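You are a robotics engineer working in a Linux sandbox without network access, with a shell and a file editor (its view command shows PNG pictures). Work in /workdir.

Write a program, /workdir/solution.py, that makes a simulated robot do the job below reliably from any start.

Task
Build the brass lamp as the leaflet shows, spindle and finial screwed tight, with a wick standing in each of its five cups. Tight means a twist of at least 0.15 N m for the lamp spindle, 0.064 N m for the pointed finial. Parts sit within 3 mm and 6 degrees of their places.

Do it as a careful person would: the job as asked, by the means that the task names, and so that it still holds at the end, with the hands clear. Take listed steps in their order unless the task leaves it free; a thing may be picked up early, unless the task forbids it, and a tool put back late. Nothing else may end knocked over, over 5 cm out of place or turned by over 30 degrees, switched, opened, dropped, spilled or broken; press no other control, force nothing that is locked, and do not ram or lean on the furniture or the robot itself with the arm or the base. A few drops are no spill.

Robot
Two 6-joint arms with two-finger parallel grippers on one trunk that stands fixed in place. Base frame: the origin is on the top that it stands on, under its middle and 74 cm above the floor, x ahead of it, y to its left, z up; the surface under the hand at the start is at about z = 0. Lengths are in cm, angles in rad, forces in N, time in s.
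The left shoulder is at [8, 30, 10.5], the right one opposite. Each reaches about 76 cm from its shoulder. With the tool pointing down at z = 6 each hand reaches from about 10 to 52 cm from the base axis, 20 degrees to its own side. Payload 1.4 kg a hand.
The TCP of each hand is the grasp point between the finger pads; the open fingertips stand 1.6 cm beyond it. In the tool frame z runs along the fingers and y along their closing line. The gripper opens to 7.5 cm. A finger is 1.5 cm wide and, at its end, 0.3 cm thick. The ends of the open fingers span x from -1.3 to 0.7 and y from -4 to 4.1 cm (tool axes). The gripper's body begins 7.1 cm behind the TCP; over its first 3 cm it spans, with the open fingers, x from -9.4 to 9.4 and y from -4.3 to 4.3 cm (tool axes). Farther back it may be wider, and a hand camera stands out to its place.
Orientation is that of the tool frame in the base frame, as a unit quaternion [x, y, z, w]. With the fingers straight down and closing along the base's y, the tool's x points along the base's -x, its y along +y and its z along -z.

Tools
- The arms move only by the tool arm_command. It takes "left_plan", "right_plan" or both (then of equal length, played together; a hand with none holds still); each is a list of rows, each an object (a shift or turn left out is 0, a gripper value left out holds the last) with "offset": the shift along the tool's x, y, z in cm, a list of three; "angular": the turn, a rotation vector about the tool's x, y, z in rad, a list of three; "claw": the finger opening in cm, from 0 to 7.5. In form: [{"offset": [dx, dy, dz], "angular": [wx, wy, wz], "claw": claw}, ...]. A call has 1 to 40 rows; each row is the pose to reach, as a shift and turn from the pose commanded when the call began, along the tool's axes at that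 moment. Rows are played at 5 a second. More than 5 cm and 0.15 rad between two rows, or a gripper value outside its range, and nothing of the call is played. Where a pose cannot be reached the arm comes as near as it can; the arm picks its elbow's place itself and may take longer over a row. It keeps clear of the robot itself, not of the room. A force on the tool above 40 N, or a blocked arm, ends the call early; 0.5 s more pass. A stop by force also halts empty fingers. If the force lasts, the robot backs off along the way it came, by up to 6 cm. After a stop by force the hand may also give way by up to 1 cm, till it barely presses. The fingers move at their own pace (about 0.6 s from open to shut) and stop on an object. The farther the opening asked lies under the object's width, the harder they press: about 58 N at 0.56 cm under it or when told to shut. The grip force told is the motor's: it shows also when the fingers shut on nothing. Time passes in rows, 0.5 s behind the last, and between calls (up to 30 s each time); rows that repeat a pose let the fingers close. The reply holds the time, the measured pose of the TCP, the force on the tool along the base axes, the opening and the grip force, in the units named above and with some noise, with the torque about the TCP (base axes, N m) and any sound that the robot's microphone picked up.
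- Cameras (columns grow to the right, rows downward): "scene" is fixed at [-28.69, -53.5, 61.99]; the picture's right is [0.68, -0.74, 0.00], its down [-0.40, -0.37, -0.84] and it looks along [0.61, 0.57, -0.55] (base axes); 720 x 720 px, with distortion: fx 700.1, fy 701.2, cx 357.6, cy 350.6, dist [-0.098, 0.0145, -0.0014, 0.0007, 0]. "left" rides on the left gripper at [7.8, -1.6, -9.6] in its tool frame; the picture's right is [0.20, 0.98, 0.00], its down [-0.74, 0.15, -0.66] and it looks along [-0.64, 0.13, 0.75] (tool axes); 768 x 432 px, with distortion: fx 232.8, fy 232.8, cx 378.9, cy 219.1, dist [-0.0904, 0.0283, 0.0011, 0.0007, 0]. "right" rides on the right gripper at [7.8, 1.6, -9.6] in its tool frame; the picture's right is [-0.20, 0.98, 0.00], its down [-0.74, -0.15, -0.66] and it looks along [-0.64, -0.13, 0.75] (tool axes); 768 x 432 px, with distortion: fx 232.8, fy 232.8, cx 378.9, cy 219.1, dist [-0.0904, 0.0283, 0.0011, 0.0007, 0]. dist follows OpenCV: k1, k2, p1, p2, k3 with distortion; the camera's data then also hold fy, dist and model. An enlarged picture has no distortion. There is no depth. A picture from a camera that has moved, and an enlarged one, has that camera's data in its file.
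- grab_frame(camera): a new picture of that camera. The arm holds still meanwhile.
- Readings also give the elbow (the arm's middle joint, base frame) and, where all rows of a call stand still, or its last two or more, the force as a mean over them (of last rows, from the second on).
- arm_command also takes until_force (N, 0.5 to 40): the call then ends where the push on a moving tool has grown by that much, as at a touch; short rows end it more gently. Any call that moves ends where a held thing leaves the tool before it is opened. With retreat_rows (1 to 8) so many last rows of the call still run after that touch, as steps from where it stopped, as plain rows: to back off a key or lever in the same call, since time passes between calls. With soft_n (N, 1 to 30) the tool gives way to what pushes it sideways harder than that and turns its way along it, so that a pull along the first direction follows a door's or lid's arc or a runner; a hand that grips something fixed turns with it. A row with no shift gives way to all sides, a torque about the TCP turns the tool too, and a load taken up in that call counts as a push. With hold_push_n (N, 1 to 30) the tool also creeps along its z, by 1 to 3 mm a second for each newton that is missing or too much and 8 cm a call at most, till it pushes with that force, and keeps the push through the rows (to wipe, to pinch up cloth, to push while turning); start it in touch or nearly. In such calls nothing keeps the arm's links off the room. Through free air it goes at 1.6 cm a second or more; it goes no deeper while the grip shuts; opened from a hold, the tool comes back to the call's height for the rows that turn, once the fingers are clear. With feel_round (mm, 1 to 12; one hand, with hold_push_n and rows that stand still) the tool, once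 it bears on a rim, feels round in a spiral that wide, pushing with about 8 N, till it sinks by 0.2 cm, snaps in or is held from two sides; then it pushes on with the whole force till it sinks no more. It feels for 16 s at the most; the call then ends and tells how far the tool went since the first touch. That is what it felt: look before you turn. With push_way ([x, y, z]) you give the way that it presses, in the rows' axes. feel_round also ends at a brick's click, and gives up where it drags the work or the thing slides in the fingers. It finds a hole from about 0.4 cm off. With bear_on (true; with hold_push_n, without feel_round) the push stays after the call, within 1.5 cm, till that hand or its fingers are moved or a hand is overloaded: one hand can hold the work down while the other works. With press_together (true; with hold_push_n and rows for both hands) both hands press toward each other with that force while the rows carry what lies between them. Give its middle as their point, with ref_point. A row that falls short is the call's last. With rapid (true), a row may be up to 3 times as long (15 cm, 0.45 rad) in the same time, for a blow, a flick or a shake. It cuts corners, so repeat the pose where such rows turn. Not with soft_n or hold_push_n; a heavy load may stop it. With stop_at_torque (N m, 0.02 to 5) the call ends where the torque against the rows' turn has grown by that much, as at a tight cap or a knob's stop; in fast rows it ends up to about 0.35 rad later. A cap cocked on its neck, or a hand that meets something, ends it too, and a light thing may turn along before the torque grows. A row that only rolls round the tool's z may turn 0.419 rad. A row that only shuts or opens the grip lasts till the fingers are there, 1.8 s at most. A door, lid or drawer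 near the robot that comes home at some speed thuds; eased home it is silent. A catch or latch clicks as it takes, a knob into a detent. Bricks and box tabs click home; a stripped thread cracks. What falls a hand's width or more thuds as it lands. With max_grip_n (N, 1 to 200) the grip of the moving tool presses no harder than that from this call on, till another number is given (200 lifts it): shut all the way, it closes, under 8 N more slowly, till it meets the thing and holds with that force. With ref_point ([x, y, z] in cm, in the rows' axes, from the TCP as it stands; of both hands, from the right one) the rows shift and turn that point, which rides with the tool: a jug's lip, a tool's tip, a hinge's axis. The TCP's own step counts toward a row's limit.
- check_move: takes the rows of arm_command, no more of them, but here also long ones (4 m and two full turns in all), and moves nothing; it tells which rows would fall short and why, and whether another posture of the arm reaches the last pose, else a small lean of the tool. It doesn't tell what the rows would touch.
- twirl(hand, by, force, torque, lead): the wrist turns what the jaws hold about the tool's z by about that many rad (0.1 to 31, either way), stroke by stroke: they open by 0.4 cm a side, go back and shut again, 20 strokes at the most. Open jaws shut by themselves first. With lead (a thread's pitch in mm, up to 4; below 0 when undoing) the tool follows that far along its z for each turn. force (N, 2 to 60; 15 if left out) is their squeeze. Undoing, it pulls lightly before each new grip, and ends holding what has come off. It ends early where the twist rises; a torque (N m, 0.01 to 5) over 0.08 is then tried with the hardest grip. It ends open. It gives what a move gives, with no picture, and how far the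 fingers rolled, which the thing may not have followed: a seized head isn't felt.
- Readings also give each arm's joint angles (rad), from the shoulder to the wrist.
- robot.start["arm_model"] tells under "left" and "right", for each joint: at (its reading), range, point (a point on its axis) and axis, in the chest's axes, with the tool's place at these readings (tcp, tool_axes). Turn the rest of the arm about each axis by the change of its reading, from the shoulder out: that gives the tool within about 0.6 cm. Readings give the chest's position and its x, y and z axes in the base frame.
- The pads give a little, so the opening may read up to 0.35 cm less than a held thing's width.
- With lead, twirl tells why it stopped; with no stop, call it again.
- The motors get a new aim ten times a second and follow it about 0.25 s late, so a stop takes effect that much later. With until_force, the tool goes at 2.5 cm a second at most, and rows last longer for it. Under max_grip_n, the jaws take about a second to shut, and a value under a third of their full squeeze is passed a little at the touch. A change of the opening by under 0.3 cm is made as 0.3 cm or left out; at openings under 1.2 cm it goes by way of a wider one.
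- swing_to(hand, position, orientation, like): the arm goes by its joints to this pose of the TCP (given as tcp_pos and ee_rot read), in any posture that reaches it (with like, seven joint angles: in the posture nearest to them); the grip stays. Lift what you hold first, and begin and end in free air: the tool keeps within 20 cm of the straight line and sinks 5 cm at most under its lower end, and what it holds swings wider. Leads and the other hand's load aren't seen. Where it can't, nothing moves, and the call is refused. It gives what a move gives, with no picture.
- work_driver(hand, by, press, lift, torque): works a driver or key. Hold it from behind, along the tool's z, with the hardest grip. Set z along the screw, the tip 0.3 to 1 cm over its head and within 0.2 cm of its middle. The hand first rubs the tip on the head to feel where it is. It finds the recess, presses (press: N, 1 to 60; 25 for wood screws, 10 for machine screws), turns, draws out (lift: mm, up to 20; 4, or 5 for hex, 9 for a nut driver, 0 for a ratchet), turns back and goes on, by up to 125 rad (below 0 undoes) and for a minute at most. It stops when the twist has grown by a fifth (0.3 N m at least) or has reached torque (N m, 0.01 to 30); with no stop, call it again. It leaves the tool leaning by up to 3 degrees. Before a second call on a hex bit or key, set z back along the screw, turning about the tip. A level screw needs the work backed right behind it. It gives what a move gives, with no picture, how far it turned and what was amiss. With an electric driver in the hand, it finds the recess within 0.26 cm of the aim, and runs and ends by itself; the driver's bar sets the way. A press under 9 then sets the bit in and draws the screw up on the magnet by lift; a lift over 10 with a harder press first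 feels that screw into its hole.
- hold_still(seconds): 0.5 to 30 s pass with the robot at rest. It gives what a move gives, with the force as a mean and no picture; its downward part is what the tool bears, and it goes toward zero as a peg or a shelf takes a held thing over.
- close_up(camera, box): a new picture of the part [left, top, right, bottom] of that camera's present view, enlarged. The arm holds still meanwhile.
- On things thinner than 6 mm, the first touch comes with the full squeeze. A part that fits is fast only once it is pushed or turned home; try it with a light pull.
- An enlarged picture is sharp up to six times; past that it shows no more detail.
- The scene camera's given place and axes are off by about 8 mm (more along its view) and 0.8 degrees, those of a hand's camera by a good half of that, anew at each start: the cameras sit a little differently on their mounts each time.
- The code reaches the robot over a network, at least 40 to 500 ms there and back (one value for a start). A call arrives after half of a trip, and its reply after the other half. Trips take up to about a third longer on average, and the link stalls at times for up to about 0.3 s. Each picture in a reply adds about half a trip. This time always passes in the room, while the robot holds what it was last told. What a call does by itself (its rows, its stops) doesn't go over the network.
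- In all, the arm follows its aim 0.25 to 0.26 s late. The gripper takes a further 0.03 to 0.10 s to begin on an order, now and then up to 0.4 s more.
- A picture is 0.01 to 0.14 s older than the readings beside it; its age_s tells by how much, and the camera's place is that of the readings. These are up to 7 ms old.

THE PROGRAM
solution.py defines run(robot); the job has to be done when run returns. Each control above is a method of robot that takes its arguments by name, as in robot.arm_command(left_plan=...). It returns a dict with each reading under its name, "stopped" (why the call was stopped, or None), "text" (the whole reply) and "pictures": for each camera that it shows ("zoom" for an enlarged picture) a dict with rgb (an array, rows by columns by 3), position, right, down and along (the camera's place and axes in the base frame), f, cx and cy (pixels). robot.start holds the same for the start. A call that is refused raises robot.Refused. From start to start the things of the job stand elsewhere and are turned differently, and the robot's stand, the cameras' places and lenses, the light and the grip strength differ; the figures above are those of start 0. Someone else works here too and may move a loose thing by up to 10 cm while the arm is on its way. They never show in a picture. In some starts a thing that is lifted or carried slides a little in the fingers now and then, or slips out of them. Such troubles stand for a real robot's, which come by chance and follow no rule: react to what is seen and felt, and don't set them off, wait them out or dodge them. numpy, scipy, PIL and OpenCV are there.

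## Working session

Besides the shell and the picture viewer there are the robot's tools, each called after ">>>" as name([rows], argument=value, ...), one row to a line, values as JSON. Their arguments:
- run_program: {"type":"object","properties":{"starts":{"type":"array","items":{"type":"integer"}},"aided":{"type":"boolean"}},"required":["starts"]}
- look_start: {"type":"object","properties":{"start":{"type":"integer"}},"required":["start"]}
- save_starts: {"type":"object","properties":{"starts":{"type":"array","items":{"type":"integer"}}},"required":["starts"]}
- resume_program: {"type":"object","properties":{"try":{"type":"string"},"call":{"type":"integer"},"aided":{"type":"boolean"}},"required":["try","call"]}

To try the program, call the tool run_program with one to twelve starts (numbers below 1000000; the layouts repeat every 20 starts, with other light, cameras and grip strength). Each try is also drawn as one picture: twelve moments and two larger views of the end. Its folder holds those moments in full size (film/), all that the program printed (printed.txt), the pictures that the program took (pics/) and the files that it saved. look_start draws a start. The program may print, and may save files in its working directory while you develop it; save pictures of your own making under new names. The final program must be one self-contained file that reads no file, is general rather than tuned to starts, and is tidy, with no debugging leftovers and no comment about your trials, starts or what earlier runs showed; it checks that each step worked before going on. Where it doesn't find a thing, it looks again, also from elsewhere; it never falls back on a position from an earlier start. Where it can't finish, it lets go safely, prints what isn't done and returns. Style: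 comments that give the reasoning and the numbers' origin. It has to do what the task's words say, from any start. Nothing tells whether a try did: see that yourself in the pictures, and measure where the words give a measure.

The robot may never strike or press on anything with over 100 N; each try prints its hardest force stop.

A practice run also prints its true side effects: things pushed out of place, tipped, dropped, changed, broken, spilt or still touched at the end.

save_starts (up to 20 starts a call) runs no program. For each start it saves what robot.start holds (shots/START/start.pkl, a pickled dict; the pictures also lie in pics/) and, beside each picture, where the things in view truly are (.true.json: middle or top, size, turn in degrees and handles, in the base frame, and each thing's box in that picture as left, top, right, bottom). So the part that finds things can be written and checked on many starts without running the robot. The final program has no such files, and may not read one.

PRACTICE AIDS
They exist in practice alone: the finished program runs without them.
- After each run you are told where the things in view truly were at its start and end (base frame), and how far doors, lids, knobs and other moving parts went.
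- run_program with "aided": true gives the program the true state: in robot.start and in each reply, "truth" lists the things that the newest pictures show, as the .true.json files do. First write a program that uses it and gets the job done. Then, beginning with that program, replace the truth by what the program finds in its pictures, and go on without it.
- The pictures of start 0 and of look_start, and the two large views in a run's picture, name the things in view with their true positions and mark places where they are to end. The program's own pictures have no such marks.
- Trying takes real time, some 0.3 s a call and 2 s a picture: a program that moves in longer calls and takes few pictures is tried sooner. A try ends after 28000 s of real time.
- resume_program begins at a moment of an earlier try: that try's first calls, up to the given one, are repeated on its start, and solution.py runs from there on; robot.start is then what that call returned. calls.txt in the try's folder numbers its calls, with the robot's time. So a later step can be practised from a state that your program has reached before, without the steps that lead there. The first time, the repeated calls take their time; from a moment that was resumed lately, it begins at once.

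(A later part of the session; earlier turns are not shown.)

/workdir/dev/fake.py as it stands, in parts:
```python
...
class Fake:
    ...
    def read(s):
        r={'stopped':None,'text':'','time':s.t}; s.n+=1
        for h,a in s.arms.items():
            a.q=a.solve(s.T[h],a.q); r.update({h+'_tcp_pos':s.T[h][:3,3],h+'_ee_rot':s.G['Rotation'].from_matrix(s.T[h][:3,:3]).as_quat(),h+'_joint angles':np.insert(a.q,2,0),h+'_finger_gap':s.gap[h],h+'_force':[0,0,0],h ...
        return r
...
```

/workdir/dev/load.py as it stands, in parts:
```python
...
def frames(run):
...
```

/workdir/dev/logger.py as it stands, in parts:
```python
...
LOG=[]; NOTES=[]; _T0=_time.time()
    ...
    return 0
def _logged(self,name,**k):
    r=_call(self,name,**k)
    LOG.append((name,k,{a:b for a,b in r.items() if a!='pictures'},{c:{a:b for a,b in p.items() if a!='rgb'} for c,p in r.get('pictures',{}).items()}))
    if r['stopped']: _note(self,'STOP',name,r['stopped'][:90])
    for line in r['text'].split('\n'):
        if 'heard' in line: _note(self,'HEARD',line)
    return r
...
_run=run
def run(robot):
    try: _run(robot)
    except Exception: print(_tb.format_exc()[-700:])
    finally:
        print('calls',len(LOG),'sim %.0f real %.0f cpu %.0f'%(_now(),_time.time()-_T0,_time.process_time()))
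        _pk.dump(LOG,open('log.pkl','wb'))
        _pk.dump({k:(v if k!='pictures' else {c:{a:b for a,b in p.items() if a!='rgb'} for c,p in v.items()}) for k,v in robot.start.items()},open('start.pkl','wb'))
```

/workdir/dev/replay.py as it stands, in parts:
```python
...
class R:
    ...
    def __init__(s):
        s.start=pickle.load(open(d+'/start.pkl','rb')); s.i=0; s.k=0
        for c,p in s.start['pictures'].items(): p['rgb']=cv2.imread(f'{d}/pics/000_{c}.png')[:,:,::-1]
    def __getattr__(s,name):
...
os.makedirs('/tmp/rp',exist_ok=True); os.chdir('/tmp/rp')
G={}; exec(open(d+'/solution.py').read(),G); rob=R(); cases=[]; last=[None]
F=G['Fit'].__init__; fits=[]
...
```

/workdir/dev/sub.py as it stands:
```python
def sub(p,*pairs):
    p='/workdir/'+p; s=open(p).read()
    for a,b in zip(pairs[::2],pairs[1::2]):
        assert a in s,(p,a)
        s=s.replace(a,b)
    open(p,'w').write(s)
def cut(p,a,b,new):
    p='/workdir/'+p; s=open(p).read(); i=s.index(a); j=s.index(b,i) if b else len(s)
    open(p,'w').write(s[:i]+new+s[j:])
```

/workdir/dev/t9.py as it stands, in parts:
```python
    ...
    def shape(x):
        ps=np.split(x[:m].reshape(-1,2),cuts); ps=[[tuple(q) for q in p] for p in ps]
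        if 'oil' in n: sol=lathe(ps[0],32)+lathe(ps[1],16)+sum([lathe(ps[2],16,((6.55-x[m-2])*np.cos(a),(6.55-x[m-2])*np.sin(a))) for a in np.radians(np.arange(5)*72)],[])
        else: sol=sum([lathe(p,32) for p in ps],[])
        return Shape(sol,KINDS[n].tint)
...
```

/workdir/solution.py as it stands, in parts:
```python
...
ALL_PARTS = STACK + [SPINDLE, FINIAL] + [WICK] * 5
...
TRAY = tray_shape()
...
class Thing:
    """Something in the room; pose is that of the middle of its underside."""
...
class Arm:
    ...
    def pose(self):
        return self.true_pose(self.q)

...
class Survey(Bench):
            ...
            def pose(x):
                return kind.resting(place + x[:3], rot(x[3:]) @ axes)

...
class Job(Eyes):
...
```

```bash
cd /workdir; ls runs/017_start27 | grep -v fit_ | head -30; grep -n "stroke\|tight\|TROUBLE\|gap\|sweep\|seated lamp\|seated pointed\|entered" runs/017_start27/notes.txt | cut -c1-170 | head -150; head -5 runs/017_start27/calls.txt
```

```text
calls.txt
film
film.png
log.pkl
notes.txt
pics
printed.txt
round_0308.jpg
round_0524.jpg
round_1023.jpg
solution.py
start.pkl
120:295 402s TROUBLE the wide ring is not where it should be
220:463 610s entered [0.02 0.05 1.36]
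237:484 629s entered [ 0.06 -0.    1.2 ]
251:501 645s entered [0.1  0.08 1.26]
254:503 648s TROUBLE the lamp spindle does not go onto its thread
286:556 718s entered [ 0.01 -0.09  0.63]
288:561 726s seated lamp spindle (array([25.11, -0.23, 17.81]), array([-0.02, -0.03,  0.74]), 0.4113135877547479)
289:561 726s sweep [ 46.   120.38  -5.67]
292:574 748s stroke 7.00 [ 0.11 -0.07  0.1 ] [-0.1 -2.  -0.4] 0.03 2.44
293:578 763s stroke 7.00 [ 0.11 -0.05  0.01] [ 0.8 -3.  -2.8] -0.02 2.44
294:582 777s stroke 7.00 [ 0.07 -0.07 -0.05] [0.4 0.3 0.4] 0.04 2.45
295:586 792s stroke 7.00 [ 0.11 -0.1  -0.04] [0.  1.5 3.4] 0.01 2.44
296:590 806s stroke 7.00 [ 0.16 -0.09  0.01] [ 0.3 -2.  -0.1] 0.01 2.44
297:595 822s stroke 7.00 [ 0.02 -0.08  0.04] [-1.  -3.4 -2.5] 0.01 2.45
299:597 823s gap 0.47 (array([25.14, -0.42, 17.15]), array([-0.01, -0.  ,  0.43]), 0.2917258307117168)
300:600 836s stroke 7.00 [ 0.   -0.04 -0.03] [ 2.2 -2.3 -5. ] 0.01 2.44
301:604 851s stroke 7.00 [ 0.07 -0.05 -0.02] [ 0.4 -2.4 -2.5] 0.01 2.44
302:608 865s stroke 7.00 [ 0.05 -0.11 -0.07] [ 0.5 -0.3 -1. ] 0.03 2.45
303:614 882s stroke 7.00 [ 0.01 -0.01  0.08] [ 2.4 -1.8 -3.5] 0.07 2.44
304:618 897s stroke 7.00 [ 0.03 -0.05 -0.06] [ 0.9 -1.7 -1.8] 0.00 2.44
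305:622 911s stroke 7.00 [ 0.01 -0.07 -0.01] [2.5 0.8 0.8] 0.04 2.45
307:624 912s gap 0.17 (array([25.14, -0.42, 16.86]), array([-0.01,  0.01,  0.14]), 0.1904820230266923)
308:627 926s stroke 7.00 [-0.04 -0.05 -0.05] [-0.5 -2.5  0.4] 0.07 2.45
309:632 941s stroke 7.00 [ 0.01 -0.03  0.03] [ 2.7 -1.2 -3.9] -0.04 2.44
310:636 956s stroke 7.00 [-0.03 -0.05 -0.07] [ 0.1 -2.  -3.1] 0.02 2.45
312:638 957s gap 0.00 (array([25.14, -0.43, 16.72]), array([-0.,  0., -0.]), 0.4529025806083907)
313:641 970s stroke 18 [-0.05 -0.08 -0.1 ] [0.4 0.4 0.9] 0.00 2.42
314:645 985s stroke 18 [ 0.06 -0.07 -0.1 ] [ 1.7 -1.7 -1. ] -0.01 2.45
315:649 999s stroke 18 [ 0.   -0.01 -0.01] [ 0.9 -3.4  0.3] 0.17 2.45
316:654 1010s stroke 24 [0.12 0.01 0.1 ] [-0.7 -1.8  0.2] 0.11 2.44
317:659 1019s stroke 24 [0.04 0.02 0.08] [ 2.7  1.6 -0.4] 0.11 2.41
318:663 1027s stroke 28 [0.16 0.14 0.16] [ 1.7  1.  -0.2] 0.14 2.39
319:668 1037s stroke 28 [0.05 0.05 0.1 ] [ 1.  -0.3  0.6] 0.12 2.39
320:672 1045s stroke 34 [ 0.06 -0.06  0.12] [-0.8  0.3  3.5] -0.03 2.42
321:676 1052s stroke 34 [ 0.05 -0.06  0.05] [-0.8 -3.1  0.5] 0.04 2.44
322:681 1062s stroke 42 [-0.04 -0.04  0.05] [ 0.  -4.2  0.1] 0.27 2.44
323:686 1071s stroke 42 [-0.15 -0.18 -0.06] [1.5 0.4 2.5] 0.21 2.42
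324:687 1072s TROUBLE the lamp spindle does not get tight
326:691 1076s seated lamp spindle (array([24.79, -0.41, 17.  ]), array([-0.01, -0.05,  0.02]), 0.3642845710049696)
327:691 1076s sweep [ 46.   120.68  -5.37]
330:703 1098s stroke 7.00 [0.17 0.01 0.08] [ 1.1 -2.  -0.2] 0.00 2.45
331:707 1112s stroke 7.00 [0.24 0.01 0.09] [ 0.6 -2.5 -0.7] 0.06 2.45
333:709 1113s gap 0.00 (array([24.89, -0.66, 16.61]), array([-0.02,  0.  , -0.1 ]), 0.47881298131116196)
334:712 1127s stroke 18 [0.18 0.   0.07] [-0.1 -2.5 -0.3] 0.08 2.41
335:716 1142s stroke 18 [0.31 0.03 0.09] [ 1.4 -1.7  0.4] 0.07 2.44
336:720 1156s stroke 18 [ 0.32 -0.01  0.05] [ 2.3  0.4 -1.2] 0.05 2.44
337:725 1173s stroke 18 [0.16 0.01 0.14] [0.8 0.6 0.1] 0.02 2.42
338:729 1188s stroke 18 [0.29 0.02 0.13] [ 3.6 -0.6 -1.3] 0.01 2.44
339:734 1204s stroke 18 [ 0.1  -0.02  0.04] [ 0.6  0.8 -0.2] 0.04 2.42
340:738 1219s stroke 18 [ 0.28 -0.01  0.01] [ 1.3 -0.1 -0.4] 0.09 2.44
341:743 1235s stroke 18 [0.11 0.02 0.2 ] [ 2.2 -1.7 -0.6] 0.03 2.42
342:747 1250s stroke 18 [ 0.29 -0.01  0.08] [ 2.3 -1.3 -3.7] 0.01 2.44
343:751 1265s stroke 18 [0.27 0.01 0.04] [ 2.8 -0.9  1.3] 0.03 2.44
344:755 1280s stroke 18 [0.38 0.03 0.  ] [ 2.6 -1.4  0. ] 0.03 2.42
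345:759 1294s stroke 18 [0.26 0.02 0.03] [2.  1.  0.1] 0.11 2.44
346:765 1306s stroke 24 [-0.11  0.09  0.08] [ 1.4 -0.4  1.1] 0.19 2.42
347:770 1316s stroke 24 [-0.09  0.09  0.06] [ 2.2 -2.1  0.2] 0.29 2.42
348:774 1323s stroke 28 [-0.03  0.14 -0.05] [-1.  -2.5  0.4] 0.25 2.42
349:778 1331s stroke 28 [-0.06  0.16  0.06] [ 0.3 -4.1  2.3] 0.27 2.41
350:779 1332s tight lamp spindle 0.03 [np.float64(0.22), np.float64(0.24000000000000002)]
352:782 1335s seated lamp spindle (array([24.77, -0.46, 16.97]), array([-0.02, -0.04, -0.  ]), 0.12653601581280816)
377:818 1377s entered [-0.02 -0.02  0.57]
379:823 1384s seated pointed finial (array([24.74, -0.53, 21.05]), array([-0. ,  0. ,  0.6]), 0.5101510264492993)
380:823 1384s sweep [ 46.   117.71  -2.61]
384:838 1409s stroke 7.00 [ 0.12 -0.07 -0.05] [ 0.7 -3.   0.5] -0.02 2.46
385:842 1423s stroke 7.00 [ 0.1  -0.06 -0.05] [ 1.2 -2.6 -3.3] 0.03 2.44
386:846 1437s stroke 7.00 [ 0.1  -0.08 -0.01] [ 0.1 -2.6 -3.2] 0.00 2.44
387:850 1452s stroke 7.00 [ 0.02 -0.07 -0.06] [0.3 1.7 1.9] 0.02 2.46
388:854 1466s stroke 7.00 [-0.03 -0.06 -0.03] [ 1.5 -0.4 -2.1] 0.02 2.44
389:858 1480s stroke 7.00 [ 0.1  -0.08  0.  ] [ 0.5 -0.6  0.5] 0.00 2.44
391:860 1481s gap 0.40 (array([24.82, -0.62, 20.49]), array([-0.02, -0.03,  0.41]), 0.6761868148368985)
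392:863 1494s stroke 7.00 [ 0.1  -0.1  -0.05] [ 0.9 -1.7 -0.4] 0.00 2.46
393:867 1508s stroke 7.00 [ 0.05 -0.02 -0.07] [ 0.4 -3.1  0.3] 0.03 2.46
394:872 1524s stroke 7.00 [-0.   -0.04 -0.07] [ 1.3 -1.7 -4.4] -0.01 2.45
395:876 1538s stroke 7.00 [ 0.02 -0.02 -0.02] [ 0.4 -2.3  0.4] 0.03 2.46
396:880 1552s stroke 7.00 [ 0.08 -0.09 -0.1 ] [-0.4  2.9  3.4] 0.05 2.46
397:888 1572s stroke 7.00 [-0.   -0.04  0.08] [ 1.2 -3.4 -3.5] 0.00 2.48
399:890 1574s gap 0.21 (array([24.84, -0.63, 20.3 ]), array([-0.02, -0.  ,  0.19]), 0.669095579329122)
400:893 1587s stroke 7.00 [ 0.04 -0.03 -0.03] [ 1.5 -1.9 -1.9] 0.01 2.46
401:897 1601s stroke 7.00 [ 0.04 -0.04 -0.02] [ 0.5 -1.4  0.1] 0.01 2.46
402:902 1616s stroke 7.00 [ 0.   -0.05 -0.04] [ 1.1 -1.6  0.9] 0.03 2.46
403:906 1631s stroke 7.00 [ 0.08 -0.03 -0.06] [ 2.1 -2.8 -5.5] 0.02 2.46
404:911 1646s stroke 7.00 [ 0.   -0.06 -0.03] [ 2.2 -2.1 -6.2] -0.03 2.46
406:913 1647s gap 0.03 (array([24.83, -0.64, 20.13]), array([-0.02,  0.  ,  0.02]), 0.6689327149801013)
407:917 1662s stroke 12 [ 0.12 -0.09 -0.1 ] [ 0.6 -1.5 -0.3] 0.06 2.46
408:921 1676s stroke 12 [ 0.34 -0.1   0.08] [ 1.  -1.4 -0.9] 0.01 2.46
409:927 1693s stroke 12 [ 0.16 -0.07  0.13] [1.3 0.6 0.2] 0.03 2.46
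410:931 1707s stroke 12 [ 0.31 -0.07  0.1 ] [ 2.2 -1.6 -0.6] 0.04 2.46
411:935 1721s stroke 12 [ 0.3  -0.05  0.13] [2.9 0.4 1.2] 0.06 2.46
412:939 1735s stroke 12 [ 0.46 -0.07  0.16] [ 1.5 -2.1  0.1] 0.07 2.45
413:943 1744s stroke 15 [0.17 0.22 0.06] [ 1.8 -1.  -0.7] 0.10 2.45
414:947 1752s stroke 15 [0.19 0.14 0.09] [ 0.8 -1.7 -0.2] 0.04 2.45
415:951 1760s stroke 18 [0.12 0.14 0.03] [ 0.9 -0.8  0. ] 0.09 2.45
416:959 1774s stroke 18 [0.11 0.17 0.18] [ 0.9 -2.5  0.1] 0.06 2.44
417:963 1782s stroke 22 [0.2  0.16 0.06] [0.2 0.4 0.1] 0.07 2.44
418:967 1790s stroke 22 [0.22 0.15 0.15] [-1.2 -2.3 -1. ] 0.04 2.44
419:971 1798s stroke 27 [0.07 0.07 0.05] [0.8 0.7 2.9] 0.13 2.44
420:976 1807s stroke 27 [0.34 0.36 0.23] [ 1.7  0.1 -0.4] 0.13 2.39
421:977 1808s tight pointed finial 0.01 [np.float64(0.12000000000000001), np.float64(0.12000000000000001)]
423:980 1810s seated pointed finial (array([24.65, -0.52, 20.45]), array([-0.01,  0.  ,  0.02]), 0.21272264991465978)
437:1002 1836s TROUBLE the ghee wick does not lie in the fingers as it should
1 0.1 s check_move
2 1.6 s arm_command
3 1.7 s grab_frame
4 1.8 s check_move
5 5.8 s arm_command
```

```bash
cd /workdir; cat dev/lg.py dev/tr.py dev/rec.py dev/env.py dev/fake.py dev/t11.py; tail -30 runs/017_start27/printed.txt | cut -c1-250
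```

```text
import pickle,sys,numpy as np
np.set_printoptions(precision=2,suppress=True,linewidth=220)
L=pickle.load(open(f'/workdir/runs/{sys.argv[1]}/log.pkl','rb'))
for i in range(int(sys.argv[2])-1,min(int(sys.argv[3]),len(L))):
    n,k,r,p=L[i]; h='left' if 'left_plan' in k or k.get('camera')=='left' else 'right'
    rows=k.get(h+'_plan',[])
    print(i+1,n,h,len(rows),{a:b for a,b in k.items() if 'plan' not in a and a!='camera'},r.get('time'),r.get(h+'_tcp_pos'),r.get(h+'_joint angles'),r.get(h+'_force'),r.get(h+'_finger_gap'))
    if len(sys.argv)>4: print('    ',' | '.join(l for l in r['text'].split('\n') if not l.startswith(('left_','right_','time','chest','truth')))[:int(sys.argv[4])])
import pickle,sys,numpy as np
run,name=sys.argv[1],sys.argv[2]; a,b=map(int,sys.argv[3:5]) if len(sys.argv)>3 else (0,9999)
L=pickle.load(open(f'/workdir/runs/{run}/log.pkl','rb')); last=None
for i,l in enumerate(L[a:b],a+1):
    t=[(u['centre'],u['yaw'],u['tilt']) for u in l[2].get('truth') or [] if name in u['name']]
    if t and t!=last: print(i,l[0],l[2].get('time'),t,l[2].get('left_tcp_pos'),l[2].get('left_finger_gap'),l[2].get('right_tcp_pos'),l[2].get('right_finger_gap')); last=t
exec(open('/workdir/dev/env.py').read())
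import pickle,time,sys,json,os
sys.path.insert(0,'/workdir/dev')
import load
from mont import mont
class Rec:
    class Refused(Exception): pass
    def __init__(s,run):
        s.start=pickle.load(open(f'/workdir/runs/{run}/start.pkl','rb'))
        for c,p in s.start['pictures'].items(): p['rgb']=cv2.imread(f'/workdir/runs/{run}/pics/000_{c}.png')[:,:,::-1]
        s.frames=load.frames(run); s.log=pickle.load(open(f'/workdir/runs/{run}/log.pkl','rb'))
        T={}
        for r in [s.start]+[l[2] for l in s.log]:
            for t in r.get('truth') or []: T.setdefault((t['name'],tuple(np.round(t['centre'][:2]))),t)
        s.truth=list(T.values())
def recview(b,f):
    arm=b.left if f['cam']=='left' else b.right
    b.left.take(f['read']); b.right.take(f['read'])
    v=b.view(arm,dict(f['pic'],rgb=cv2.imread(f['file'])[:,:,::-1])); v.file=f['file']; v.zoom=f['zoom']; v.truth=f['truth']; return v
def drawv(v,things,col=(0,255,0),im=None,r=10):
    im=v.rgb[:,:,::-1].astype(np.uint8).copy() if im is None else im
    for t in things:
        C=inverse(v.pose)@t.pose; p,n=outline(t.shape,C,v,200)
        if len(p):
            for u in v.pixels(flatten(apply(C,p))): cv2.circle(im,tuple((u*16).astype(int).tolist()),r,col,-1,cv2.LINE_AA,4)
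    return im
def compare(b,truth,lamp=True):
    P=[];Q=[];names=[]
    for t in b.loose+[Thing(FOOT,b.foot)]:
        name=getattr(t.shape,'name','lamp foot'); c=[np.array(u['centre'][:2]) for u in truth if u['name']==name]
        if not c: continue
        P.append(t.place[:2]); Q.append(min(c,key=lambda c:norm(c-t.place[:2]))); names.append(name)
    P,Q=np.array(P),np.array(Q); k=np.array(['oil' not in n for n in names])&(np.linalg.norm(P-Q,axis=1)<3.5)
    a,c=P[k].mean(0),Q[k].mean(0); u,_,v=np.linalg.svd((P[k]-a).T@(Q[k]-c)); e=np.linalg.norm((P-a)@u@v+c-Q,axis=1)
    return 'n %d rms %.2f max %.2f %s shift %s'%(len(P),np.sqrt((e[k]**2).mean()),e[['oil' not in n for n in names]].max(),names[np.argmax(e*np.array(['oil' not in n for n in names]))],(a-c).round(1))
import glob,sys
for _f in sorted(glob.glob('/workdir/src/*.py')): exec(compile(open(_f).read(),_f,'exec'))
np.set_printoptions(precision=3,suppress=True,linewidth=170)
"""Kinematic stand-in for the robot: checks planning code without the simulator."""
import pickle,numpy as np
class Fake:
    class Refused(Exception): pass
    def __init__(s,n,G):
        s.start=pickle.load(open(f'/workdir/shots/{n}/start.pkl','rb')); s.G=G
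        s.arms={h:G['Arm'](h,s.start) for h in('left','right')}; s.T={h:a.home.copy() for h,a in s.arms.items()}; s.gap={h:7.5 for h in s.arms}; s.t=0; s.n=0
    def read(s):
        r={'stopped':None,'text':'','time':s.t}; s.n+=1
        for h,a in s.arms.items():
            a.q=a.solve(s.T[h],a.q); r.update({h+'_tcp_pos':s.T[h][:3,3],h+'_ee_rot':s.G['Rotation'].from_matrix(s.T[h][:3,:3]).as_quat(),h+'_joint angles':np.insert(a.q,2,0),h+'_finger_gap':s.gap[h],h+'_force':[0,0,0],h+'_wrist_torque':[0,0,0],h+'_grasp_force':0})
        return r
    def arm_command(s,**k):
        G=s.G
        for h in s.arms:
            rows=k.get(h+'_plan')
            if rows:
                assert len(rows)<=40; last=np.eye(4); s.t+=len(rows)*.2+.7
                for r in rows:
                    S=G['frame'](r.get('offset',[0,0,0]),G['rot'](r.get('angular',[0.,0,0])))
                    assert G['norm'](S[:3,3]-last[:3,3])<5 and G['norm'](G['rotvec'](S[:3,:3]@last[:3,:3].T))<.15,(G['norm'](S[:3,3]-last[:3,3]),G['norm'](G['rotvec'](S[:3,:3]@last[:3,:3].T))); last=S; s.arms[h].q=s.arms[h].solve(s.T[h]@S,s.arms[h].q)
                    if 'claw' in r: s.gap[h]=r['claw'] if r['claw']>0 else s.gap[h]
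                s.T[h]=s.T[h]@last
        return s.read()
    def check_move(s,**k): return {'stopped':None,'text':'every row is in reach'}
exec(open('/workdir/dev/env.py').read())
import time,json,traceback
exec(open('/workdir/dev/fake.py').read())
KINDS={k.name:k for k in ALL_PARTS}
def layout(n):
    import pickle
    T={}
    L=[t for f in glob.glob(f'/workdir/shots/{n}/pics/*.true.json') for t in (lambda j:j if isinstance(j,list) else j.get('things',j))(json.load(open(f)))]
    for f in glob.glob(f'/workdir/runs/01[34]_start{n}/log.pkl'): L+=[t for l in pickle.load(open(f,'rb')) for t in l[2].get('truth') or []]
    for t in L: T.setdefault((t['name'],tuple(np.round(np.array(t['centre'][:2])/1.5))),t)
    return list(T.values())
class J(Job):
    def survey(s):
        for t in layout(s.n):
            P=frame([*t['centre'][:2],0],rot(np.radians(t['yaw'])*UP))
            if t['name']=='red tray':
                y=(t['yaw']+45)%90-45; s.trays.append(Thing(TRAY,frame(P[:3,3],rot(np.radians(y)*UP))))
            elif t['name']=='lamp foot': s.foot=P
            elif t['name'] in KINDS and not any(u.shape is KINDS[t['name']] and norm(u.place[:2]-P[:2,3])<2 for u in s.loose): s.loose.append(Thing(KINDS[t['name']],shifted(P,.4*UP)))
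        s.leaflet=frame([max(t.place[0] for t in s.trays+[Thing(None,s.foot)])+13.5,3,0])
        for a in(s.left,s.right): s.play(a,[a.joints_for(T) for T in spaced([a.goal,frame(a.base+[18,3*a.sign,21],tool_axes(0,.55))],10)])
    def search(s,*a): pass
    def check_round(s,*a): pass
    def check_place(s,*a): pass
    def check_hold(s,*a): return 0
    def aim(s,arm,target,marks):
        if abs(target[2]-s.seat())<.01 and s.seat()>16 and arm.held.shape is not WICK: arm.held.pose=inverse(arm.pose)@frame(apply(s.foot,target)+.6*UP)
        return apply(s.foot,target)
    def inspect(s,arms,part,above=0,yaws=0): return apply(s.foot,part.place)+above*UP,np.array([0,0,above]),0
    def look(s,*a): pass
    def jaws(s,arm,o,f=None):
        super().jaws(arm,o,f)
        if o==0: s.robot.gap[arm.side]=arm.gap=2.5 if arm.goal[2,3]>15 else arm.gap-1.6
    def stroke(s,arm,kind,place,tilt,headings,grip,advance):
        s.k=getattr(s,'k',0)+1
        if s.k%8==1: super().stroke(arm,kind,place,tilt,headings,grip,advance)
        return (grip-7)*.02
    def note(s,*w):
        if w[0] in('grasp',): s.out.append('%s %d/%d'%(w[1][:4],*w[2]))
        if w[0]=='sweep': s.out.append('sweep t%d %d'%(w[1][0],w[1][1]-w[1][2]))
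        if w[0]=='watch': s.out.append('W')
        if w[0]=='low': s.out.append('(%.1f)'%w[1])
        if w[0] in('TROUBLE','REARRANGE','BLOCKED'): s.out.append('%s %s'%w[:2])
    def bring(s,arm,part):
        h=super().bring(arm,part)
        if arm.held.shape is WICK: s.out.append('>%s%d'%(arm.side[0],np.degrees(h)))
        return h
for n in map(int,sys.argv[1:]):
    r=Fake(n,globals()); t=time.time(); j=J(r); j.n=n; j.out=[]
    try: j.build()
    except Trouble as e: j.out.append('FAIL %s'%e)
    print(n,'%.0fs sim %.0f'%(time.time()-t,r.t),' '.join(j.out),flush=True)
252 353s BLOCKED fluted ball
270 371s BLOCKED fluted ball
295 402s TROUBLE the wide ring is not where it should be
308 420s FOUND wide ring [32.41 32.34  1.09] 0.30
463 610s BLOCKED lamp spindle
484 629s BLOCKED lamp spindle
501 645s BLOCKED lamp spindle
503 648s TROUBLE the lamp spindle does not go onto its thread
507 654s DOWN lamp spindle [ 32.89 -30.     2.59] 46.00 4.81
524 679s FOUND lamp spindle [ 32.93 -29.91   2.52] 0.28
687 1072s TROUBLE the lamp spindle does not get tight
1002 1836s TROUBLE the ghee wick does not lie in the fingers as it should
1006 1843s DOWN ghee wick [ 32.62 -29.96   2.79] 22.00 0.25
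1023 1868s FOUND ghee wick [ 32.81 -29.86   1.96] 1.10
1206 2103s DONE
calls 1206 sim 2103 real 4047 cpu 127
```

```bash
cd /workdir; cat > dev/state.py <<'EOF'
# python3 dev/state.py run : replays an old run and writes states.pkl (call -> state)
import sys,os,pickle,cv2,numpy as np
sys.path.insert(0,'/workdir/dev'); import load
run=sys.argv[1]; d=f'/workdir/runs/{run}'
log=pickle.load(open(d+'/log.pkl','rb')); files=[f['file'] for f in load.frames(run)]
class R:
    class Refused(Exception): pass
    def __init__(s):
        s.start=pickle.load(open(d+'/start.pkl','rb')); s.i=0; s.k=0
        for c,p in s.start['pictures'].items(): p['rgb']=cv2.imread(f'{d}/pics/000_{c}.png')[:,:,::-1]
    def __getattr__(s,name):
        def f(**k):
            n,_,r,p=log[s.i]; assert n==name,(s.i,n,name); s.i+=1; r=dict(r); r['pictures']={}
            for c,q in p.items(): r['pictures'][c]=dict(q,rgb=cv2.imread(files[s.k])[:,:,::-1]); s.k+=1
            return r
        return f
os.makedirs('/tmp/rp',exist_ok=True); os.chdir('/tmp/rp')
G={}; exec(open(d+'/solution.py').read(),G); rob=R(); S={}
src=open('/workdir/dev/logger.py').read(); exec(src[src.index('def _state'):src.index('#end state')],G)
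C=G['Body'].call
def call(self,name,**k):
    S[rob.i]=G['_state'](self); return C(self,name,**k)
G['Body'].call=call; G['Body'].drawn=G['Body'].shown=lambda *a:0
G['run'](rob); print(run,rob.i,len(log)); pickle.dump(S,open(d+'/states.pkl','wb'))
EOF
python3 - <<'EOF'
import sys; sys.path.insert(0,'/workdir/dev')
from sub import sub
sub('/workdir/dev/logger.py',"def _logged(self,name,**k):\n","""STATES={}
def _state(j):
    th=lambda t:t and (t.shape.name,t.pose.copy())
    return dict(arms={a.side:dict(errors=a.errors,meant=a.meant,aim=a.aim,bias=a.bias,watching=a.watching,held=th(a.held)) for a in(j.left,j.right)},
        foot=j.foot,leaflet=j.leaflet,trays=[t.pose for t in j.trays],loose=[th(t) for t in j.loose],built=[th(t) for t in j.built],worker=j.worker and j.worker.side)
#end state
def _resume(robot,start,s):
    class P:
        Refused=robot.Refused
        def __getattr__(self,n): return getattr(robot,n)
    p=P(); p.start=start
    for c,q in start['pictures'].items(): q['rgb']=np.zeros((432,768,3),np.uint8)
    j=Job(p); K={k.name:k for k in ALL_PARTS}; th=lambda t:t and Thing(K[t[0]],t[1])
    for a in(j.left,j.right):
        a.__dict__.update(s['arms'][a.side]); a.held=th(a.held)
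    j.foot,j.leaflet=s['foot'],s['leaflet']; j.trays=[Thing(TRAY,T) for T in s['trays']]; j.loose=[th(t) for t in s['loose']]; j.built=[th(t) for t in s['built']]
    j.worker=s['worker'] and getattr(j,s['worker'])
    j.call('hold_still',seconds=0.5)
    return j
def _logged(self,name,**k):
    STATES[len(LOG)]=_state(self)
""","        _pk.dump(LOG,open('log.pkl','wb'))\n","        _pk.dump(LOG,open('log.pkl','wb')); _pk.dump(STATES,open('states.pkl','wb'))\n")
EOF
cat > dev/res.py <<'EOF'
# python3 dev/res.py run call expfile : builds solution.py that resumes; expfile defines experiment(job)
import sys,pickle,base64,glob,ast
run,call,exp=sys.argv[1],int(sys.argv[2]),sys.argv[3]; d=f'/workdir/runs/{run}'
st=pickle.load(open(d+'/start.pkl','rb')); st.pop('truth',None); st.pop('text',None)
blob=base64.b64encode(pickle.dumps((st,pickle.load(open(d+'/states.pkl','rb'))[call]))).decode()
s=''.join(open(f).read() for f in sorted(glob.glob('/workdir/src/*.py')))+open(exp).read()
s+='\ndef run(robot):\n    import base64,pickle\n    experiment(_resume(robot,*pickle.loads(base64.b64decode("%s"))))\n'%blob+open('/workdir/dev/logger.py').read().replace("for k,v in robot.start.items()}","for k,v in robot.start.items() if v is not None}")
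ast.parse(s); open('/workdir/solution.py','w').write(s)
EOF
export OMP_NUM_THREADS=1; time python3 dev/state.py 017_start27 | tail -3
```

```text
Traceback (most recent call last):
  File "<stdin>", line 3, in <module>
  File "/workdir/dev/sub.py", line 2, in sub
    p='/workdir/'+p; s=open(p).read()
                       ~~~~^^^
FileNotFoundError: [Errno 2] No such file or directory: '/workdir//workdir/dev/logger.py'
Traceback (most recent call last):
  File "/workdir/dev/state.py", line 19, in <module>
    src=open('/workdir/dev/logger.py').read(); exec(src[src.index('def _state'):src.index('#end state')],G)
                                                        ~~~~~~~~~^^^^^^^^^^^^^^
ValueError: substring not found

real	0m0.764s
user	0m0.606s
sys	0m0.074s
```

```bash
cd /workdir; python3 dev/lg.py 017_start27 634 652 300 | cut -c1-330; python3 - <<'EOF'
import pickle
L=pickle.load(open('/workdir/runs/017_start27/log.pkl','rb'))
print(L[648][2]['text'][:900]); print([t for t in L[690][2]['truth']][:4])
EOF
```

```text
634 arm_command right 25 {} 948.2 [25.49, -0.5, 19.27] [0.731, 0.155, 0.0, 1.477, 1.295, 0.775, -1.244] [1.4, 0.0, 0.8] 3.64
     right joints allow a turn about the tool's z of: [3.491, -0.698]
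635 arm_command right 2 {'max_grip_n': 7.0} 950.0 [25.41, -0.52, 19.21] [0.731, 0.154, 0.0, 1.48, 1.293, 0.775, -1.244] [1.2, 0.0, 0.6] 2.46
     right joints allow a turn about the tool's z of: [3.491, -0.698]
636 arm_command right 26 {} 955.8 [24.62, 0.56, 19.37] [1.262, 0.136, 0.0, 1.489, 1.269, 2.337, 1.318] [0.1, -2.0, -3.1] 2.45
     right joints allow a turn about the tool's z of: [0.698, 0.0]
637 arm_command right 2 {} 957.0 [24.71, 0.6, 19.49] [1.26, 0.138, 0.0, 1.484, 1.269, 2.337, 1.316] [-0.1, -2.8, -1.8] 3.65
     right joints allow a turn about the tool's z of: [0.698, 0.0]
638 close_up left 0 {'box': [402, 85, 538, 162]} None None None None None
     5.10 times; it has an f, cx and cy of its own
639 arm_command right 25 {} 962.8 [25.58, -0.4, 19.22] [0.731, 0.148, 0.0, 1.487, 1.278, 0.777, -1.237] [-2.1, -0.6, -0.1] 3.65
     right joints allow a turn about the tool's z of: [3.491, -0.698]
640 arm_command right 2 {'max_grip_n': 18} 964.6 [25.47, -0.53, 19.18] [0.731, 0.148, 0.0, 1.489, 1.285, 0.777, -1.239] [2.3, 0.7, 2.5] 2.44
     right joints allow a turn about the tool's z of: [3.491, -0.698]
641 arm_command right 26 {} 970.4 [24.6, 0.54, 19.29] [1.262, 0.134, 0.0, 1.496, 1.265, 2.337, 1.323] [0.4, 0.4, 0.9] 2.42
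     right joints allow a turn about the tool's z of: [0.698, 0.0]
642 arm_command right 2 {} 971.5 [24.63, 0.53, 19.29] [1.262, 0.134, 0.0, 1.496, 1.265, 2.337, 1.323] [0.2, -0.5, 0.8] 3.63
     right joints allow a turn about the tool's z of: [0.698, 0.0]
643 arm_command right 25 {} 977.1 [25.5, -0.42, 19.21] [0.733, 0.152, 0.0, 1.485, 1.283, 0.778, -1.241] [2.4, -0.6, 0.3] 3.63
     right joints allow a turn about the tool's z of: [3.491, -0.698]
644 arm_command right 2 {'max_grip_n': 18} 979.1 [25.53, -0.49, 19.17] [0.731, 0.155, 0.0, 1.48, 1.292, 0.778, -1.243] [-3.2, -1.1, -0.1] 2.45
     right joints allow a turn about the tool's z of: [3.491, -0.698]
645 arm_command right 26 {} 984.9 [24.71, 0.55, 19.29] [1.26, 0.136, 0.0, 1.492, 1.265, 2.335, 1.316] [1.7, -1.7, -1.0] 2.45
     right joints allow a turn about the tool's z of: [0.698, 0.0]
646 arm_command right 2 {} 986.0 [24.64, 0.52, 19.23] [1.26, 0.136, 0.0, 1.496, 1.265, 2.335, 1.316] [0.0, 2.3, 1.8] 3.65
     right joints allow a turn about the tool's z of: [0.698, 0.0]
647 arm_command right 25 {} 991.6 [25.59, -0.58, 19.23] [0.728, 0.152, 0.0, 1.482, 1.29, 0.777, -1.246] [1.4, 0.4, 0.5] 3.65
     right joints allow a turn about the tool's z of: [3.491, -0.698]
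648 arm_command right 2 {'max_grip_n': 18} 993.4 [25.5, -0.56, 19.21] [0.73, 0.154, 0.0, 1.48, 1.293, 0.777, -1.246] [-2.2, -1.8, 0.4] 2.46
     right joints allow a turn about the tool's z of: [3.491, -0.698]
649 arm_command right 26 {} 999.2 [24.65, 0.6, 19.38] [1.262, 0.138, 0.0, 1.487, 1.269, 2.339, 1.316] [0.9, -3.4, 0.3] 2.45
     right joints allow a turn about the tool's z of: [0.698, 0.0]
650 arm_command right 2 {} 1000.3 [24.67, 0.58, 19.4] [1.262, 0.138, 0.0, 1.489, 1.269, 2.339, 1.316] [0.8, -0.3, 0.3] 3.56
     right joints allow a turn about the tool's z of: [0.698, 0.0]
651 arm_command right 18 {} 1004.5 [25.12, -0.21, 19.75] [0.902, -0.227, 0.0, 1.918, 0.642, 1.312, -0.183] [-1.5, -1.1, -0.8] 3.56
     right joints allow a turn about the tool's z of: [2.269, -1.92]
652 arm_command right 4 {} 1005.9 [25.09, -0.25, 19.76] [0.902, -0.229, 0.0, 1.918, 0.644, 1.312, -0.185] [1.0, 1.2, 0.4] 3.56
     right joints allow a turn about the tool's z of: [2.269, -1.92]
time: 999.2
left_tcp_pos: [12.83, 8.25, 25.92]
left_ee_rot: [0.452, 0.712, -0.295, 0.448]
left_force: [-0.2, 0.2, -0.6]
left_wrist_torque: [0.0, -0.04, 0.01]
left_finger_gap: 7.46
left_grasp_force: 0.0
left_joint angles: [1.417, -0.888, 0.0, 2.157, 0.754, 1.813, 0.133]
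left_elbow: [3.21, 48.31, 27.22]
right_tcp_pos: [24.65, 0.6, 19.38]
right_ee_rot: [0.071, 0.919, 0.006, 0.389]
right_force: [0.9, -3.4, 0.3]
right_wrist_torque: [0.09, 0.14, 0.17]
right_finger_gap: 2.45
right_grasp_force: 15.5
right_joint angles: [1.262, 0.138, 0.0, 1.487, 1.269, 2.339, 1.316]
right_elbow: [7.69, -24.58, 36.69]
right joints allow a turn about the tool's z of: [0.698, 0.0]
chest position: [0.0, -0.0, 10.5]
chest axes: [[1.0, 0.0, 0.0], [0.0, 1.0, 0.0], [0.0, 0.0, 1.0]]
[{'name': 'lamp foot', 'centre': [25.4, -0.3, 9.2], 'size': [11.2, 11.2, 18.4], 'yaw': 167.0, 'tilt': 0, 'foot_top_z': [0.0, 18.4]}, {'name': 'drip dish', 'centre': [25.3, -0.3, 4.0], 'size': [9.9, 9.9, 1.6], 'yaw': -163.0, 'tilt': 0, 'foot_top_z': [3.2, 4.8]}, {'name': 'bell piece', 'centre': [25.4, -0.3, 5.9], 'size': [4.4, 4.4, 2.2], 'yaw': -92.0, 'tilt': 0, 'foot_top_z': [4.8, 7.0]}, {'name': 'vase piece', 'centre': [25.4, -0.2, 8.6], 'size': [3.3, 3.3, 3.2], 'yaw': -135.0, 'tilt': 0, 'foot_top_z': [7.0, 10.2]}]
```

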